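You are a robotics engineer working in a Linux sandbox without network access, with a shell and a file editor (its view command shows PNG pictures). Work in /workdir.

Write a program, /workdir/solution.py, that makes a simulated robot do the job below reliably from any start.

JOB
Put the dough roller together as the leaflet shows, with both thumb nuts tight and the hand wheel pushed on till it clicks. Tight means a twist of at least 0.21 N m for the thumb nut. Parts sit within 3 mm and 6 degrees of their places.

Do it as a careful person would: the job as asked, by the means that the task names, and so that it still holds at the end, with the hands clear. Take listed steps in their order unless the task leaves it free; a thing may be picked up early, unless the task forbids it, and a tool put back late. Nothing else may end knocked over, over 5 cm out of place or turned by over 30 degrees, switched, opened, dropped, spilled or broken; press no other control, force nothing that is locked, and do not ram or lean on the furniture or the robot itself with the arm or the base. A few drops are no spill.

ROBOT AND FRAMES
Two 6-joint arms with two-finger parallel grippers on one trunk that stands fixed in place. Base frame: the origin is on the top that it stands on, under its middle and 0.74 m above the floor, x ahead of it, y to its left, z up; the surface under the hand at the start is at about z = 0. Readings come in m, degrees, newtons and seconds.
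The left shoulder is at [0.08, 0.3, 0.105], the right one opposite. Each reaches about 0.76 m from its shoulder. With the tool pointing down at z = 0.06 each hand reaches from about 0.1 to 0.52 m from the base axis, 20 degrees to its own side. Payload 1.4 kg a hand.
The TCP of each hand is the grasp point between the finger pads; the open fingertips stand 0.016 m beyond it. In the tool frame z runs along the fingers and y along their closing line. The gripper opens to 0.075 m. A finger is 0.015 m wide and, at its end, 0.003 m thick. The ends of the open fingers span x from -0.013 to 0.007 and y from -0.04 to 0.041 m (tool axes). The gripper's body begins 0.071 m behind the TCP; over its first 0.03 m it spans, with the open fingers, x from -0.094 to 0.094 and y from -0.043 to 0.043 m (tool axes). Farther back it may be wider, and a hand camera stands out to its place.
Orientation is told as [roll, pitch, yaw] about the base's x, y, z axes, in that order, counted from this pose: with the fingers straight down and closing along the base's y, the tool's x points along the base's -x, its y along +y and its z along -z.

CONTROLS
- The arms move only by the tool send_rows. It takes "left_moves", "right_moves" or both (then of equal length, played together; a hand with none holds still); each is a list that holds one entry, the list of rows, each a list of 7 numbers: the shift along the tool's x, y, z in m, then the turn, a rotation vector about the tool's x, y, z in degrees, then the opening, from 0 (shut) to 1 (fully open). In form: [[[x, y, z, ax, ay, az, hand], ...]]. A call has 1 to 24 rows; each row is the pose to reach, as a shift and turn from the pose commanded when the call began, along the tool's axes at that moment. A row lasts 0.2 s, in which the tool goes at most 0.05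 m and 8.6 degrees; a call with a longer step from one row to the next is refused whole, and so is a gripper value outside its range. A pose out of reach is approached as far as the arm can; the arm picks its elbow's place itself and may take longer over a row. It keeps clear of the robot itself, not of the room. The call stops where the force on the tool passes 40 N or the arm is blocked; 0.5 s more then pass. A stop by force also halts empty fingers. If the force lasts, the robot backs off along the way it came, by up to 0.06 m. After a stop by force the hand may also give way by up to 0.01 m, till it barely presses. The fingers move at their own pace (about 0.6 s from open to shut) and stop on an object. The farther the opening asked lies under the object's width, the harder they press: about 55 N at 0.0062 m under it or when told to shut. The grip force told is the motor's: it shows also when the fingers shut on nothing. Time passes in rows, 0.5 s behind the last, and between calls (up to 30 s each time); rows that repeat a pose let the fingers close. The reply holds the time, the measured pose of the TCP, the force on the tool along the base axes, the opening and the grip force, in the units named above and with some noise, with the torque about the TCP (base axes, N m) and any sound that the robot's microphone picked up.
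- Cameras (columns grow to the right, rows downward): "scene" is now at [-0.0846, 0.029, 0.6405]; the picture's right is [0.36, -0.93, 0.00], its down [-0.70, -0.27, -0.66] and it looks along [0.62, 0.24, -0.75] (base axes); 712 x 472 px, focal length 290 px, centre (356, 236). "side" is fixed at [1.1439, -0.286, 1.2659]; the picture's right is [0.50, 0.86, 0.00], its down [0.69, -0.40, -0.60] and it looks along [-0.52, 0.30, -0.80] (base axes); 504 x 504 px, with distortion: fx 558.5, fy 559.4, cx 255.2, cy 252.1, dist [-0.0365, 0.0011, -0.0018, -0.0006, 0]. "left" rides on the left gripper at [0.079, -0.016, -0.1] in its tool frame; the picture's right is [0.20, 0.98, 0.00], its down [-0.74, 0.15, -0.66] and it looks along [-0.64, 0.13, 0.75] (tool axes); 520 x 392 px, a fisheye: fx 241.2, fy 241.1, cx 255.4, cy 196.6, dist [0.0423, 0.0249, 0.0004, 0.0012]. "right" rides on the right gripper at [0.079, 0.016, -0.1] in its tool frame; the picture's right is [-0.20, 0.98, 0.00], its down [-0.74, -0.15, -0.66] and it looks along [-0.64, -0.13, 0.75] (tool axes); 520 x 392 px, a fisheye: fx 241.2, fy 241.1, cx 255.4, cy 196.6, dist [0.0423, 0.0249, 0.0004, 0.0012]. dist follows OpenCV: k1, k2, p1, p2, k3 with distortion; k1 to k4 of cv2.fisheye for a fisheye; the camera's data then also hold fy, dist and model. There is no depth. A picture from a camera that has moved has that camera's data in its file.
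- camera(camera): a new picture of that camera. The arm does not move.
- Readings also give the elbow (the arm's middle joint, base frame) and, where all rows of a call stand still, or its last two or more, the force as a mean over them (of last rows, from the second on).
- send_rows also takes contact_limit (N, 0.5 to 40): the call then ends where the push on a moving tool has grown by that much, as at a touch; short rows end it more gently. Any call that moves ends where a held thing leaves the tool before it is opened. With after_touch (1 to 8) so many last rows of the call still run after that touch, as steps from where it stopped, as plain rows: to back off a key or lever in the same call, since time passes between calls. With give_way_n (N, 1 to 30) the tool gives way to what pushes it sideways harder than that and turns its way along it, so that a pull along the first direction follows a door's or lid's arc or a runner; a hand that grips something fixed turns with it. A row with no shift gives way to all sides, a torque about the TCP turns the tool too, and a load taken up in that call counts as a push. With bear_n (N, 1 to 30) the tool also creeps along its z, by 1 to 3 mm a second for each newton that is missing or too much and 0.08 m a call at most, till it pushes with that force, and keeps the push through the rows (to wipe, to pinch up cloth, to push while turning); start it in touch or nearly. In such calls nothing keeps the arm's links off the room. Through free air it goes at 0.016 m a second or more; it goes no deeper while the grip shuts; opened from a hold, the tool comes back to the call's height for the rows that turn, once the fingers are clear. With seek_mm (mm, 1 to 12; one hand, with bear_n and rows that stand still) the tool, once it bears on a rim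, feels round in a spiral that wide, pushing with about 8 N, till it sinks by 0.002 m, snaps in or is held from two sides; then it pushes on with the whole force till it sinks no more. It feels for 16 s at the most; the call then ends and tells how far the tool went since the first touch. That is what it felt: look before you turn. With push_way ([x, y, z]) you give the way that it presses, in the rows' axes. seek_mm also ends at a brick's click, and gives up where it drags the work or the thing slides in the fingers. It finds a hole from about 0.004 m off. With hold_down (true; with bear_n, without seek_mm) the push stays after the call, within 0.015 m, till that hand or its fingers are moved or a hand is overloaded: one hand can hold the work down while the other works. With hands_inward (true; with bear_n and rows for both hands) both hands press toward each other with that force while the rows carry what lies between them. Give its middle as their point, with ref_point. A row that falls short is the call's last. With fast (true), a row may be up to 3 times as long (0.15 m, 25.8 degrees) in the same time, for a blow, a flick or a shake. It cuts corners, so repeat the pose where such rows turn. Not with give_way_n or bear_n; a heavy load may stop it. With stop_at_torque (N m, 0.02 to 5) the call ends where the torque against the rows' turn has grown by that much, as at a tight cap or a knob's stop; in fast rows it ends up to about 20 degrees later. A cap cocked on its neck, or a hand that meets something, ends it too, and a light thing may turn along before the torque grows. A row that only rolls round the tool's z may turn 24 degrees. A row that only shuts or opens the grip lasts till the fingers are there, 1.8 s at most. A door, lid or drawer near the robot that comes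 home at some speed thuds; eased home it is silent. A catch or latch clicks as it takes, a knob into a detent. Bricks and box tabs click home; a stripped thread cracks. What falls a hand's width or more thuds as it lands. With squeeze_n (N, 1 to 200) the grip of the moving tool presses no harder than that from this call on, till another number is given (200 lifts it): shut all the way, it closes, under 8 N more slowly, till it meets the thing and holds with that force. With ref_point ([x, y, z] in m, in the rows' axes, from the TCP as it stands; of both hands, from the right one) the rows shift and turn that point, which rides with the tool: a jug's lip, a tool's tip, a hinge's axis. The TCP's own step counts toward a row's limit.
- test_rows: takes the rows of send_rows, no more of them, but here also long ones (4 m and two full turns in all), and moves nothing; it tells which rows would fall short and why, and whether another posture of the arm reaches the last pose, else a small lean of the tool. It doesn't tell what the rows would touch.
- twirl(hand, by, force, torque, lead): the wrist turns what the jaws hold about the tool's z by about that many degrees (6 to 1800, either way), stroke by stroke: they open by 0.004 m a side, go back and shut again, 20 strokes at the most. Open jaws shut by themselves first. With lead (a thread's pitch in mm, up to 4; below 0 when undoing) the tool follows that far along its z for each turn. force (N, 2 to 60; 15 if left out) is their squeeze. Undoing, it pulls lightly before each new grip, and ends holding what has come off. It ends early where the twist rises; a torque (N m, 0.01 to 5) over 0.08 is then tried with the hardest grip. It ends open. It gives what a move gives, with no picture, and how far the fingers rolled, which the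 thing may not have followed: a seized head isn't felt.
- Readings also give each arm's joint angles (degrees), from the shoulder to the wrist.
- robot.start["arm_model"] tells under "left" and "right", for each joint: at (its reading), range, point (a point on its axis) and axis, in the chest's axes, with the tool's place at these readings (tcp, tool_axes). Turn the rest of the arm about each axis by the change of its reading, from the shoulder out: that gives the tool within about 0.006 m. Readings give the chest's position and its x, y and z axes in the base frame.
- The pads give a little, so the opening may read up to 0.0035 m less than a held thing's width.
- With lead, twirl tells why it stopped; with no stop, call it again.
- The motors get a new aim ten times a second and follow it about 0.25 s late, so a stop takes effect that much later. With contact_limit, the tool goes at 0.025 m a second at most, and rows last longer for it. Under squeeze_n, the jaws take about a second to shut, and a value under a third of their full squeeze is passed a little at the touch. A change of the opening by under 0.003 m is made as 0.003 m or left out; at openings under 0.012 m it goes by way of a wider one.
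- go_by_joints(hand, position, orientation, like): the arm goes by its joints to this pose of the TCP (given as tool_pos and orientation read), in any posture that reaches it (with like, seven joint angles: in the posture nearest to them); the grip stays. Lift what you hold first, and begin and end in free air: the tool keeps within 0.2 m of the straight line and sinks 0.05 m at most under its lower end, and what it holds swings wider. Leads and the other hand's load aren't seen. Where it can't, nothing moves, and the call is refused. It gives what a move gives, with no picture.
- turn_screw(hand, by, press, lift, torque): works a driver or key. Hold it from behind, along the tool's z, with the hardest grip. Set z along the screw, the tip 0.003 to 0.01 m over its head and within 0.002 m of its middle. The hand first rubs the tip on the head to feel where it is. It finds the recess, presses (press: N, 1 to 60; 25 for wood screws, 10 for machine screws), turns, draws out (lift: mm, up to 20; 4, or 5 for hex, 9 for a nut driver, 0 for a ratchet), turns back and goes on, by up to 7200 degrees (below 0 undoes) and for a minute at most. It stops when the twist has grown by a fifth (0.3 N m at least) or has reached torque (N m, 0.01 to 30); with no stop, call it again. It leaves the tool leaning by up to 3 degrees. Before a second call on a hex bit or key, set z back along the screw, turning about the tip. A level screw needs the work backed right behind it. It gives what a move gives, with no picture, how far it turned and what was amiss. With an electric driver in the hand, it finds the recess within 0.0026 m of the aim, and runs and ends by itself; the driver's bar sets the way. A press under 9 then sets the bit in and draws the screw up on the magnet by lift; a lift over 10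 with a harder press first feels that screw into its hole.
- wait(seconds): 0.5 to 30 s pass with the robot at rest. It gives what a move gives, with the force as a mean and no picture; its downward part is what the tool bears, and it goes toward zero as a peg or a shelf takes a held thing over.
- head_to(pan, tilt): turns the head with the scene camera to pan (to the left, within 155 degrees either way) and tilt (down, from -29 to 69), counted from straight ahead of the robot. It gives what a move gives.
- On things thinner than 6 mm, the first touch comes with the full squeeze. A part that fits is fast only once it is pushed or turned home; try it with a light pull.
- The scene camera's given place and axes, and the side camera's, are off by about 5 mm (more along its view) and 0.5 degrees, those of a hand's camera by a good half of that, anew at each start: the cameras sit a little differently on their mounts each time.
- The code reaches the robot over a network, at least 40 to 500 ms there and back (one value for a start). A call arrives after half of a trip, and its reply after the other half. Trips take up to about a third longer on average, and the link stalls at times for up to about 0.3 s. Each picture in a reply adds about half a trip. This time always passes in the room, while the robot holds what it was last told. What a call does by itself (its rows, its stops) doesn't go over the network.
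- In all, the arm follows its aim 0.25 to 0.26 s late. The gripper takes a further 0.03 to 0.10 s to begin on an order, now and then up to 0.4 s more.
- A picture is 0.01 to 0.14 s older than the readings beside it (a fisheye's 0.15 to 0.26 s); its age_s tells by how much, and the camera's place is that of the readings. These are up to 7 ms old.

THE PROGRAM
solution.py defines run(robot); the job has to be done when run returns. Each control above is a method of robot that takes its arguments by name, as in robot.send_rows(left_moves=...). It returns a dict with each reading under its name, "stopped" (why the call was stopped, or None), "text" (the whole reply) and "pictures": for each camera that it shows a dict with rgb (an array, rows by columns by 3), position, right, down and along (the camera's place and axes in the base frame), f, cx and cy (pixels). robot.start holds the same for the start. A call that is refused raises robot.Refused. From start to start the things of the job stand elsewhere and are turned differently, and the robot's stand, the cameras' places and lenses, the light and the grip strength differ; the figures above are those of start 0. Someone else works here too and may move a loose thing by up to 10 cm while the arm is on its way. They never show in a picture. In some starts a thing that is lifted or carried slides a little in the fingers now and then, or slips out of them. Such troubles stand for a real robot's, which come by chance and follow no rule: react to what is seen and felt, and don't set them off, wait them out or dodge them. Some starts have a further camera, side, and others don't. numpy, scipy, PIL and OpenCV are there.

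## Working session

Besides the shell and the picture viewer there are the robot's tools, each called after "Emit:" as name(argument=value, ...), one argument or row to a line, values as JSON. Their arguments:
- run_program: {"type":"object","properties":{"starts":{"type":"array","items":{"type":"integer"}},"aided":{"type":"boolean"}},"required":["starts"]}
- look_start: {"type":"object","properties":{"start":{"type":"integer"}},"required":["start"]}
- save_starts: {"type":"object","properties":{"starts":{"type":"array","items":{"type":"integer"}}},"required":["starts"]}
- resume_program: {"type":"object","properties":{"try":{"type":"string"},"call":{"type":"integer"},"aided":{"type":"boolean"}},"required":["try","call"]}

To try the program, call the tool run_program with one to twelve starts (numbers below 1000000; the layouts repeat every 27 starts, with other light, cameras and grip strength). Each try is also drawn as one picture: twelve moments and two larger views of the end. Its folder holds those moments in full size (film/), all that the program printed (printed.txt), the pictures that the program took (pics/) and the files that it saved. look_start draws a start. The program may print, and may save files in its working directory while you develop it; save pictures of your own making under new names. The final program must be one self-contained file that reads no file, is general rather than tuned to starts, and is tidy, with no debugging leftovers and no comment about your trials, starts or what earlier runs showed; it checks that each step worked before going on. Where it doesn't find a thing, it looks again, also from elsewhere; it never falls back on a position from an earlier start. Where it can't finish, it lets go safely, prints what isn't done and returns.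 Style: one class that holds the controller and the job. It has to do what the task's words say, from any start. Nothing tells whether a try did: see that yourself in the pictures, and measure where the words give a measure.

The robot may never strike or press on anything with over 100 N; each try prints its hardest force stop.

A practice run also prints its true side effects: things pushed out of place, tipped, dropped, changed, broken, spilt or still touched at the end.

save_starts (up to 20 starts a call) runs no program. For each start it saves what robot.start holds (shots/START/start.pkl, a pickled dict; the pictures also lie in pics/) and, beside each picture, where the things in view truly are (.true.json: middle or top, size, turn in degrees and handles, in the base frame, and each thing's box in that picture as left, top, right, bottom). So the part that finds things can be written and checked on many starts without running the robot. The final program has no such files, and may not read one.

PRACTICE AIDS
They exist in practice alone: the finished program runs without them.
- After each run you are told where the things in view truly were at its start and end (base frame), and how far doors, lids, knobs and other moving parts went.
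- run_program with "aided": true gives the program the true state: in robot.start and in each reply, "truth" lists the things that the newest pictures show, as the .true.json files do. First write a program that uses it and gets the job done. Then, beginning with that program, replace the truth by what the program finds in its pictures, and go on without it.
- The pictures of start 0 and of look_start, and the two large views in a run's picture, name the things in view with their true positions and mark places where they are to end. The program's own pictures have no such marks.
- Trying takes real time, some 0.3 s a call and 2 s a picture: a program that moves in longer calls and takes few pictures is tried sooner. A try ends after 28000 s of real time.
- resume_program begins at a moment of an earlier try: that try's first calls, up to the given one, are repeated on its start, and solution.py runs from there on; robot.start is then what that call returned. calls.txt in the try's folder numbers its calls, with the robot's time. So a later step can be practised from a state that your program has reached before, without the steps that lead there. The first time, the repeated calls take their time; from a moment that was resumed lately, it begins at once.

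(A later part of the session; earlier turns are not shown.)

```bash
cd /workdir && ls src dev && wc -l src/*.py
```

```text
dev:
arm0.py
ba.py
base.py
build.py
crop.py
crop2.py
drops.py
e1.py
e2.py
e3.py
e4.py
ed.py
fake.py
harness.py
jd.py
lib.py
log.sh
mframe.py
mont.py
mparts.py
mscene.py
probe2.py
probe3.py
replay.py
s_drop.py
set027.py
top.py
vis.py

src:
a_geom.py
b_shape.py
c_models.py
d_vision.py
e_hand.py
f_control.py
g_job.py
h_work.py
   154 src/a_geom.py
   143 src/b_shape.py
    90 src/c_models.py
   397 src/d_vision.py
   147 src/e_hand.py
   327 src/f_control.py
   303 src/g_job.py
   460 src/h_work.py
  2021 total
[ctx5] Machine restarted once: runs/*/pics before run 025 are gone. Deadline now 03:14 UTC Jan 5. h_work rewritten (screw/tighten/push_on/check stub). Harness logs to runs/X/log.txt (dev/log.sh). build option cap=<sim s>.
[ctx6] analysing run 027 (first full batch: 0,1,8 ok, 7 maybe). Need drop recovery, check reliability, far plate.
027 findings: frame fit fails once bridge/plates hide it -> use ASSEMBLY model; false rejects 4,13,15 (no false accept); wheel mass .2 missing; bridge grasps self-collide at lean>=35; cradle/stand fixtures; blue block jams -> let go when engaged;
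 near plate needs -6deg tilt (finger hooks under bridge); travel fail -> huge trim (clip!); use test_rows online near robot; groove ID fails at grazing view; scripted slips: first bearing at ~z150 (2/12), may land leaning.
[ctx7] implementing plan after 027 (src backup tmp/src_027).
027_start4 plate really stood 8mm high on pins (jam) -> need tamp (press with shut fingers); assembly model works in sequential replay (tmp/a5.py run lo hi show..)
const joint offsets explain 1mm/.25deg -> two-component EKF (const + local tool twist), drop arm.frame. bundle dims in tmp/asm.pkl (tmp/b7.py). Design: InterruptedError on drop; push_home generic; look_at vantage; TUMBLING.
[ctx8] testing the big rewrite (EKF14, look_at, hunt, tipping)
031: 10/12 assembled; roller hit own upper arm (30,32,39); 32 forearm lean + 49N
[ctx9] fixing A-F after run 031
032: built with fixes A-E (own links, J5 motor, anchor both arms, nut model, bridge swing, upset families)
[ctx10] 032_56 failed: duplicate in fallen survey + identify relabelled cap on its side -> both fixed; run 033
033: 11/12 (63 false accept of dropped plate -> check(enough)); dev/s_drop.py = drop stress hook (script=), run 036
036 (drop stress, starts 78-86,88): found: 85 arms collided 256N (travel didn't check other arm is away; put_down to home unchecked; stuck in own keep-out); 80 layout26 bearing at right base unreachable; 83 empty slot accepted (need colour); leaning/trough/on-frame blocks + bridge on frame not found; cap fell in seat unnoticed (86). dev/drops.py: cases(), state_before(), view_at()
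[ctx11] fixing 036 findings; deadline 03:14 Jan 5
```

```bash
cd /workdir && cat src/a_geom.py src/b_shape.py src/c_models.py
```

```text
"""Puts the dough roller together as its leaflet shows.

Every part is found by fitting its edge model to a picture. The hand's camera sees the held
part and the frame together, so a part is lined up by sight and then let down by feel.
Lengths are in metres and angles in radians, except in the models, which are in millimetres.
"""
from contextlib import suppress
from itertools import product
from types import SimpleNamespace as Record

import cv2
import numpy as np
from scipy.spatial import Delaunay
from scipy.spatial.transform import Rotation

rad, norm = np.radians, np.linalg.norm
X, Y, Z = AXES = np.eye(3)
CORNERS = np.array(list(product((-1, 1), repeat=3)))
DOWN = np.diag([-1.0, 1.0, -1.0])


# ---------------------------------------------------------------- poses

def unit(v):
    return v / (norm(v, axis=-1, keepdims=True) + 1e-12)


def rot(vector):
    return Rotation.from_rotvec(np.array(vector, float)).as_matrix()


def rotvec(R):
    return Rotation.from_matrix(np.array(R, float)).as_rotvec()


def pose(R=AXES, p=(0, 0, 0)):
    T = np.zeros(np.broadcast_shapes(np.shape(R)[:-2], np.shape(p)[:-1]) + (4, 4))
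    T[..., :3, :3], T[..., :3, 3], T[..., 3, 3] = R, p, 1
    return T


def shift(p):
    return pose(AXES, p)


def planar(x, y, yaw, z=0.0):
    return pose(rot(np.multiply.outer(yaw, Z)), np.stack(np.broadcast_arrays(x, y, z), -1))


def inv(T):
    R = np.swapaxes(T[..., :3, :3], -1, -2)
    return pose(R, -(R @ T[..., :3, 3:])[..., 0])


def apply(T, P):
    return np.asarray(P) @ np.swapaxes(T[..., :3, :3], -1, -2) + (T[..., None, :3, 3] if T.ndim > 2 else T[:3, 3])


def twist(d):
    return pose(rot(d[3:]), d[:3])


def adjoint(T):
    """Carries a twist from a pose's own frame to the outer one."""
    carry = np.kron(np.eye(2), T[:3, :3])
    carry[:3, 3:] = np.cross(T[:3, 3], T[:3, :3].T).T
    return carry


def turned(axis, degrees):
    return pose(rot(np.outer(rad(degrees), axis)))


def gap(A, B):
    """The shift and turn from pose A to pose B, along the outer axes."""
    return np.concatenate([B[..., :3, 3] - A[..., :3, 3],
                           rotvec(B[..., :3, :3] @ np.swapaxes(A[..., :3, :3], -1, -2))], -1)


def likeness(poses, others):
    """For each pose, how many of the others are about the same."""
    return sum(np.exp(-4 * (((poses - T) * [1, 1, 1, 10]) ** 2).sum((-1, -2))) for T in others)


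def between(A, B, count):
    d = np.outer(np.arange(1, count + 1) / count, gap(A, B))
    return pose(rot(d[:, 3:]) @ A[:3, :3], A[:3, 3] + d[:, :3])


def yaw_of(T):
    return np.arctan2(T[..., 1, 0] - T[..., 0, 1], T[..., 0, 0] + T[..., 1, 1])


def wrap(angle, period=2 * np.pi):
    return (angle + period / 2) % period - period / 2


# ---------------------------------------------------------------- the arm's kinematics
# Joints: heading, shoulder, elbow, wrist pitch, wrist yaw, roll. `side` is 1 on the left, -1 on the right.

UPPER, FORE, CRANK, WRIST = 0.264, np.hypot(0.245, 0.06), np.arctan2(0.06, 0.245), 0.074
SHOULDER = np.array([0.02, 0.105])
TOOL = np.array([0.044, 0.0, 0.1663])
LOW, HIGH = rad([-148, -88, 17, -88, -88, -118]), rad([148, 118, 175, 88, 88, 118])


def arm_base(side):
    return np.array([0.06, 0.3 * side, 0.0])


def forward(side, q):
    """The tool's pose, a point on each joint's axis, and these axes."""
    q = np.asarray(q, float)
    zero = 0 * q[..., 0]
    out = np.stack([np.cos(q[..., 0]), np.sin(q[..., 0]), zero], -1)
    across = np.cross(Z, out)
    pitch = np.cumsum(q[..., 1:4], -1)[..., None]
    points = [arm_base(side) + 0 * out, arm_base(side) + SHOULDER[0] * out + SHOULDER[1] * Z]
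    for length, angle in zip((UPPER, FORE, WRIST), np.moveaxis(pitch, -2, 0) - np.reshape([0, CRANK, 0], (3,) + (1,) * q.ndim)):
        link = np.sin(angle) * out + np.cos(angle) * Z
        points.append(points[-1] + length * link)
    hinge = np.cross(link, across)
    yaw, roll = q[..., 4:5], q[..., 5:6]
    z = np.cos(yaw) * link + np.sin(yaw) * across
    x = np.sin(roll) * np.cross(hinge, z) - np.cos(roll) * hinge
    R = np.stack([x, np.cross(z, x), z], -1)
    return (pose(R, points[-1] + R @ TOOL), np.stack(points + points[-1:], -2),
            np.stack([Z + 0 * out, across, across, across, hinge, z], -2))


def jacobian(side, q, point=None):
    T, points, axes = forward(side, q)
    return np.vstack([np.cross(axes, (T[:3, 3] if point is None else point) - points).T, axes.T])


def inverse(side, T):
    """Joint angles for tool poses. Toward a pose beyond its length the arm is stretched out."""
    x, z = T[..., :3, 0], T[..., :3, 2]
    w = T[..., :3, 3] - T[..., :3, :3] @ TOOL - arm_base(side)
    heading = np.arctan2(w[..., 1], w[..., 0])
    out = unit(w * [1, 1, 0])
    across = np.cross(Z, out)
    pitch = np.pi - np.arctan2((z * out).sum(-1), -z[..., 2])
    hinge = -np.cos(pitch)[..., None] * out + np.sin(pitch)[..., None] * Z
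    roll = np.arctan2((x * np.cross(hinge, z)).sum(-1), -(x * hinge).sum(-1))
    r = (w * out).sum(-1) - SHOULDER[0] - WRIST * np.sin(pitch)
    h = w[..., 2] - SHOULDER[1] - WRIST * np.cos(pitch)
    cos = (r * r + h * h - UPPER ** 2 - FORE ** 2) / (2 * UPPER * FORE)
    bend = np.arccos(np.clip(cos, -1, np.cos(LOW[2] - CRANK)))
    shoulder = np.arctan2(r, h) - np.arctan2(FORE * np.sin(bend), UPPER + FORE * np.cos(bend))
    return np.stack([heading, shoulder, bend + CRANK, wrap(pitch - shoulder - bend - CRANK),
                     np.arcsin(np.clip((z * across).sum(-1), -1, 1)), roll], -1)


# ---------------------------------------------------------------- solids and their edges

PLAIN, WHITE, RED, BLUE, BLACK, BRASS = range(6)


def box(x0, x1, y0, y1, z0, z1, tint=PLAIN, fillet=0.0, weight=1.0):
    a, b = np.array([x0, y0, z0]) / 1e3, np.array([x1, y1, z1]) / 1e3
    return Record(mid=(a + b) / 2, half=np.abs(b - a) / 2, axis=None, tint=tint, fillet=fillet / 1e3,
                  weight=weight, cut=False)


def rod(axis, u, v, radius, low, high, tint=PLAIN, weight=1.0, cut=False):
    """A cylinder along a coordinate axis; u and v are its other two coordinates."""
    return Record(mid=np.insert([u / 1e3, v / 1e3], axis, (low + high) / 2e3),
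                  half=np.insert([radius / 1e3] * 2, axis, abs(high - low) / 2e3),
                  axis=axis, tint=tint, fillet=0.0, weight=weight, cut=cut)


def clearance(solid, P):
    """Signed distance of points from a solid."""
    d = [np.abs(P[..., k] - solid.mid[k]) for k in range(3)]
    if solid.axis is None:
        d = np.array([a - half for a, half in zip(d, solid.half)])
    else:
        k, i, j = solid.axis, (solid.axis + 1) % 3, (solid.axis + 2) % 3
        d = np.array([d[k] - solid.half[k], np.hypot(d[i], d[j]) - solid.half[i]])
    return norm(np.maximum(d, 0), axis=0) + np.minimum(d.max(0), 0)


def distance(shape, P):
    d = np.min([clearance(s, P) for s in shape.solids], 0)
    for s in shape.cuts:
        d = np.maximum(d, -clearance(s, P))
    return d


def edge_samples(solid, step):
    """Rows of place, tangent, the two faces' normals, rounding radius, flank (of a rod) and weight."""
    mid, half, fillet, rows = solid.mid, solid.half, solid.fillet, []

    def spread(length):
        count = max(2, round(length / step))
        return (2 * np.arange(count)[:, None] + 1) / count - 1

    def add(P, tangent, first, second, radius, flank):
        rows.append(np.hstack([np.broadcast_to(a, (len(P), np.shape(a)[-1]))
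                               for a in (P, tangent, first, second, [radius, flank, solid.weight])]))

    for k in range(3) if solid.axis is None else [solid.axis]:
        e, u, v = np.roll(AXES, -k, 0)
        along = mid + spread(2 * half[k]) * (half[k] - fillet) * e
        for a in (-1, 1):
            if solid.axis is None:
                for b in (-1, 1):
                    add(along + (a * u + b * v) * (half - fillet), e, a * u, b * v, fillet, 0)
                continue
            radius = half @ u
            angle = np.pi * spread(max(2 * np.pi * radius, 10 * step))
            out = np.cos(angle) * u + np.sin(angle) * v
            add(mid + a * half * e + radius * out, np.cross(e, out), a * e, -out if solid.cut else out, 0, 0)
            if not solid.cut:
                add(along, e, u, v, radius, a)
    return np.vstack(rows)


def shape_of(parts, step=0.002):
    """A model: its solids, and points on the edges that remain when they are joined."""
    shape = Record(solids=[s for s in parts if not s.cut], cuts=[s for s in parts if s.cut], slack=0.0, outlines={})
    rows = np.vstack([edge_samples(s, step) for s in parts if s.weight])
    first, second, radius, flank = rows[:, 6:9], rows[:, 9:12], rows[:, 12:13], rows[:, 13]
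    corner = rows[:, :3] + radius * (first + second)
    filled = [distance(shape, corner + 1.5e-4 * (a * first + b * second)) < 0 for a, b in product((-1, 1), repeat=2)]
    rows = rows[(flank != 0) | filled[0] & (np.sum(filled, 0) % 2 == 1)]
    shape.P, shape.tangent, shape.first, shape.second = (rows[:, k:k + 3] for k in (0, 3, 6, 9))
    shape.radius, shape.flank, shape.weight, shape.step = *rows[:, 12:].T, np.full((len(rows), 1), step)
    shape.mid = np.array([s.mid for s in shape.solids])
    shape.half = np.array([s.half - 0.4 * s.fillet - 1e-4 for s in shape.solids])
    shape.round = np.array([(np.arange(3) != s.axis) & (s.axis is not None) for s in shape.solids])
    shape.tint = np.array([s.tint for s in shape.solids])
    shape.main = max(shape.solids, key=lambda s: (s.tint != PLAIN) * s.half.prod() * (norm(s.mid[:2]) < 0.02))
    low, high = (shape.mid - shape.half).min(0), (shape.mid + shape.half).max(0)
    shape.centre, shape.extent = (low + high) / 2, (high - low) / 2
    return shape


def joined(shape, part, place):
    """How a model looks with a part added at a place. Its edges have some slack, since parts have play."""
    moved = vars(part) | {"P": part.P + place, "mid": part.mid + place}
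    rows = {name: np.concatenate([vars(shape)[name], moved[name]])
            for name in ("P", "tangent", "first", "second", "radius", "flank", "weight", "step", "mid", "half", "round", "tint")}
    return Record(**vars(shape) | rows | {"slack": 0.0005, "outlines": {}})


def ray_hits(shape, eye, rays):
    """How far along each ray (in its own length) it enters each solid; inf where it misses."""
    start, rays = eye - shape.mid, np.where(np.abs(rays) < 1e-9, 1e-9, rays)
    near, far = -np.inf, np.inf
    for k in range(3):
        middle, width = -start[:, k] / rays[:, k:k + 1], shape.half[:, k] / np.abs(rays[:, k:k + 1])
        near, far = np.maximum(near, middle - width), np.minimum(far, middle + width)
    rods = shape.round.any(1)
    if rods.any():
        plane, start = shape.round[rods], start[rods]
        a, b = rays ** 2 @ plane.T, rays @ (start * plane).T
        square = b * b - a * ((start ** 2 * plane).sum(1) - (shape.half[rods] * plane).max(1) ** 2)
        root = np.sqrt(np.maximum(square, 0))
        near[:, rods] = np.where(square > 0, np.maximum(near[:, rods], (-b - root) / a), np.inf)
        far[:, rods] = np.minimum(far[:, rods], (root - b) / a)
    return np.where((near < far) & (far > 0), near, np.inf)


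def seen_edges(shape, eye):
    """The edge points that the shape itself doesn't hide: index, place, outward direction."""
    sight = shape.P - eye
    faces = (shape.first * sight).sum(1) < 0, (shape.second * sight).sum(1) < 0
    out, ridge = unit(np.cross(shape.tangent, sight)), unit(shape.first + shape.second)
    out *= np.where(shape.flank != 0, shape.flank, np.sign((out * ridge).sum(1) + 1e-12))[:, None]
    rim = (faces[0] != faces[1]) | (shape.flank != 0)
    square = sight - shape.tangent * (sight * shape.tangent).sum(1, keepdims=True)
    near = np.minimum(shape.radius / norm(square, axis=1), 1)[:, None]
    P = shape.P + shape.radius[:, None] * np.where(rim[:, None], np.sqrt(1 - near ** 2) * out - near * unit(square), ridge)
    index = np.flatnonzero(faces[0] | rim)
    rays = P[index] - eye
    index = index[ray_hits(shape, eye, rays).min(1) > 1 - 6e-4 / norm(rays, axis=1)]
    return index, P[index], out[index]


def outline(shape, eye, count=80):
    """Points where a coloured solid ends, seen from about there: place, outward direction, tint."""
    direction, level = np.round(4 * unit(eye - shape.centre)), round(2 * np.log2(norm(eye - shape.centre)))
    key = (*direction, level)
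    if key not in shape.outlines:
        eye = shape.centre + unit(direction + 0.01) * 2 ** (level / 2)
        index, P, out = seen_edges(shape, eye)
        hits = [ray_hits(shape, eye, P + way * 0.002 * out - eye) for way in (-1, 1)]
        inner, outer = (np.where(np.isfinite(h.min(1)), shape.tint[h.argmin(1)], PLAIN) for h in hits)
        share = norm(np.cross(shape.tangent[index], unit(P - eye)), axis=1) * (inner != PLAIN) * (inner != outer)
        share = share / np.sqrt(np.bincount(inner, share)[inner] + 1e-9)
        pick = np.searchsorted(np.cumsum(share), (np.arange(count) + 0.5) / count * share.sum())
        shape.outlines[key] = np.column_stack([P, out, inner])[pick] if len(P) else np.zeros((count, 7))
    return shape.outlines[key]


# ---------------------------------------------------------------- the things, in millimetres
# Each is modelled as it sits in the roller: x away from the robot, y along the rollers to the gears, z up.

CHEEK, STUD, PLATE_X, PLATE_Y = 116.0, 28.2, 67.9, 80.5
SLOT_FLOOR, POST_TOP, STUD_TOP, PIN_TOP, REST_TOP, REST_PIN_TOP = 50.0, 138.1, 161.2, 147.5, 77.8, 89.0
BRASS_HEIGHT, BLUE_HEIGHT, NUT_SEAT = 20.0, 47.5, 146.2


def frame_solids():
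    solids = [box(-104, 104, -140, 140, 1, 6.2, WHITE)]
    for s in (-1, 1):
        solids += [box(-39.6, 39.6, s * 108, s * 123.7, 6.2, SLOT_FLOOR, RED, 0.4),
                   box(s * 34.6, s * 39.9, -108, 108, 6.2, 39.3, RED, 0.5),
                   rod(2, STUD, s * CHEEK, 3.9, POST_TOP, STUD_TOP), rod(2, -STUD, s * CHEEK, 3.6, POST_TOP, PIN_TOP, weight=0.3)]
        for r in (-1, 1):
            solids += [box(r * 15.7, r * 39.6, s * 108, s * 123.7, SLOT_FLOOR, POST_TOP, RED, 0.4),
                       box(r * 48.4, r * 88.5, s * 72.8, s * 88.4, 6.2, REST_TOP, PLAIN, 0.6),
                       rod(2, r * PLATE_X, s * PLATE_Y, 3, REST_TOP, REST_PIN_TOP)]
    return solids


def block_solids(height, tint, grooves):
    return ([box(-14.4, 14.4, -8.8, 8.8, 0, height, tint, 0.3)]
            + [box(-20.4, 20.4, s * 8.8, s * 12.7, 0, height, tint, 0.3) for s in (-1, 1)]
            + [rod(1, 0, z, 6.5, -12.7, 12.7, cut=True) for z in grooves])


def roller_solids(stub):
    return [rod(1, 0, 0, 22.2, -90.1, 90.1, WHITE), rod(1, 0, 0, 13, -98.3, 98.3), rod(1, 0, 0, 5.9, -stub, 133.5),
            rod(1, 0, 0, 25.5, 133.5, 141.7, BLACK, 0.05)]


def bridge_solids():
    solids = [box(-11.1, 11.1, -104, 104, 3.6, 8, WHITE, 0.5), box(-10.4, 10.4, -69.8, 69.8, 8, 22.2, BLACK, 1.8)]
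    for s in (-1, 1):
        solids += [box(-40, 40, s * 104, s * 128, 0, 8, WHITE, 0.5)]
        solids += [rod(2, r * STUD, s * CHEEK, 4.8, 0, 8, cut=True) for r in (-1, 1)]
    return solids


SHAPES = {
    "frame": shape_of(frame_solids()),
    "bearing": shape_of(block_solids(BRASS_HEIGHT, BRASS, [BRASS_HEIGHT]), 0.001),
    "cap": shape_of(block_solids(BRASS_HEIGHT, BRASS, [0]), 0.001),
    "block": shape_of(block_solids(BLUE_HEIGHT, BLUE, [0, BLUE_HEIGHT]), 0.001),
    "drive roller": shape_of(roller_solids(154.5) + [rod(1, 0, 0, 8.5, -136.5, -132.5)]),
    "upper roller": shape_of(roller_solids(134.5)),
    "bridge": shape_of(bridge_solids(), 0.0015),
    "nut": shape_of([rod(2, 0, 0, 15.1, 6.25, 18, BLACK), rod(2, 0, 0, 9.9, 0, 6.25, weight=0.5),
                     rod(2, 0, 0, 4.8, 0, 18, cut=True)], 0.001),
    "plate": shape_of([box(-27.5, 27.5, -95.7, 95.7, 0, 12, WHITE, 0.3)]
                      + [rod(2, 0, s * PLATE_Y, 4.5, 0, 12, cut=True) for s in (-1, 1)], 0.0015),
    "wheel": shape_of([rod(1, 0, 0, 42, -8, 8, RED), rod(1, 0, 0, 16, -9, 9, RED), rod(1, 0, 0, 7.3, -9, 9, cut=True),
                       rod(1, 0, 33.5, 8, -37, -8, BLACK, 0.3)] + [rod(1, 0, 0, 33.9, s * 7, s * 8, cut=True) for s in (-1, 1)], 0.0015),
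    "tin": shape_of([rod(2, 0, 0, 66, 0, 164, weight=0.5), rod(2, 0, 0, 67.5, 155, 164), rod(2, 0, 0, 66.4, 48, 108),
                     rod(2, 0, 0, 12, 164, 178)], 0.005),
    "mast": shape_of([rod(2, 0, 0, 62, 0, 650)], 0.05),
    "cradle": shape_of([box(-45, 45, -110, 110, -34, -28)] + [box(-45, 45, s * 110, s * 122, -34, -4) for s in (-1, 1)], 0.05),
    "stand": shape_of([box(-38, 38, -24, 24, -52, -46), box(-30, 30, -13, 13, -46, -26)], 0.05),
    "leaflet": shape_of([box(0, 3, -212, 212, 0, 303, WHITE)], 0.006),
}

# How each thing stands at the start, above its place on the table.
RESTS = {kind: np.eye(4) for kind in SHAPES} | {
    "drive roller": shift(0.034 * Z), "upper roller": shift(0.034 * Z), "wheel": shift(0.052 * Z),
    "leaflet": pose(rot(rad(30) * Y))}

# How things may lie on the bare table: the blocks upright, on one of four sides, or upside down.
# A bearing that is upside down is a cap.
BLOCKS = ("bearing", "cap", "block")
SIDES = rot(np.array([0 * X, X, Y, -X, -Y, 2 * Y]) * np.pi / 2)
LIES = {kind: pose(SIDES, np.outer(np.abs(SIDES[:, 2]) @ SHAPES[kind].extent, Z)) @ shift(-SHAPES[kind].centre) for kind in BLOCKS}
LIES |= {kind: shift([0.023 * ("roller" in kind) * Z]) for kind in SHAPES if kind not in BLOCKS}
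FLIPS = {kind: pose(rot(np.pi * Y), 2 * SHAPES[kind].centre) for kind in SHAPES}

# The turn about the upright after which a thing looks the same, or within which it is sought.
PERIODS = {"nut": 0.1, "bearing": np.pi, "cap": np.pi, "block": np.pi, "plate": np.pi, "bridge": np.pi,
           "frame": np.pi, "leaflet": np.pi}

# The left hand's camera in the tool frame, and its fingers' outlines from their inner faces. The right is mirrored.
MOUNT = pose(Rotation.from_matrix([[0.20282, -0.73845, -0.64308], [0.97922, 0.15315, 0.13296],
                                   [0.0003, -0.65669, 0.75416]]).as_matrix(), [0.07905, -0.0161, -0.1001])
FINGERS = np.array([
    [[5.6, 24.3, -68.0], [7.1, 22.7, -49.3], [7.1, 7.1, -12.4], [7.3, 2.5, 12.9],
     [-4.0, 0.3, 15.3], [-19.7, 0.5, -2.1], [-45.7, 2.0, -33.2], [-80.0, 2.0, -68.0]],
    [[6.6, -25.0, -61.5], [6.8, -24.9, -54.4], [6.6, -7.4, -12.3], [7.1, -2.8, 11.7],
     [-3.0, 0.2, 14.4], [-20.8, -0.3, -2.9], [-51.7, -1.9, -46.6], [-80.0, -2.0, -68.0]]]) / 1e3
FULL_OPENING = 0.075
```

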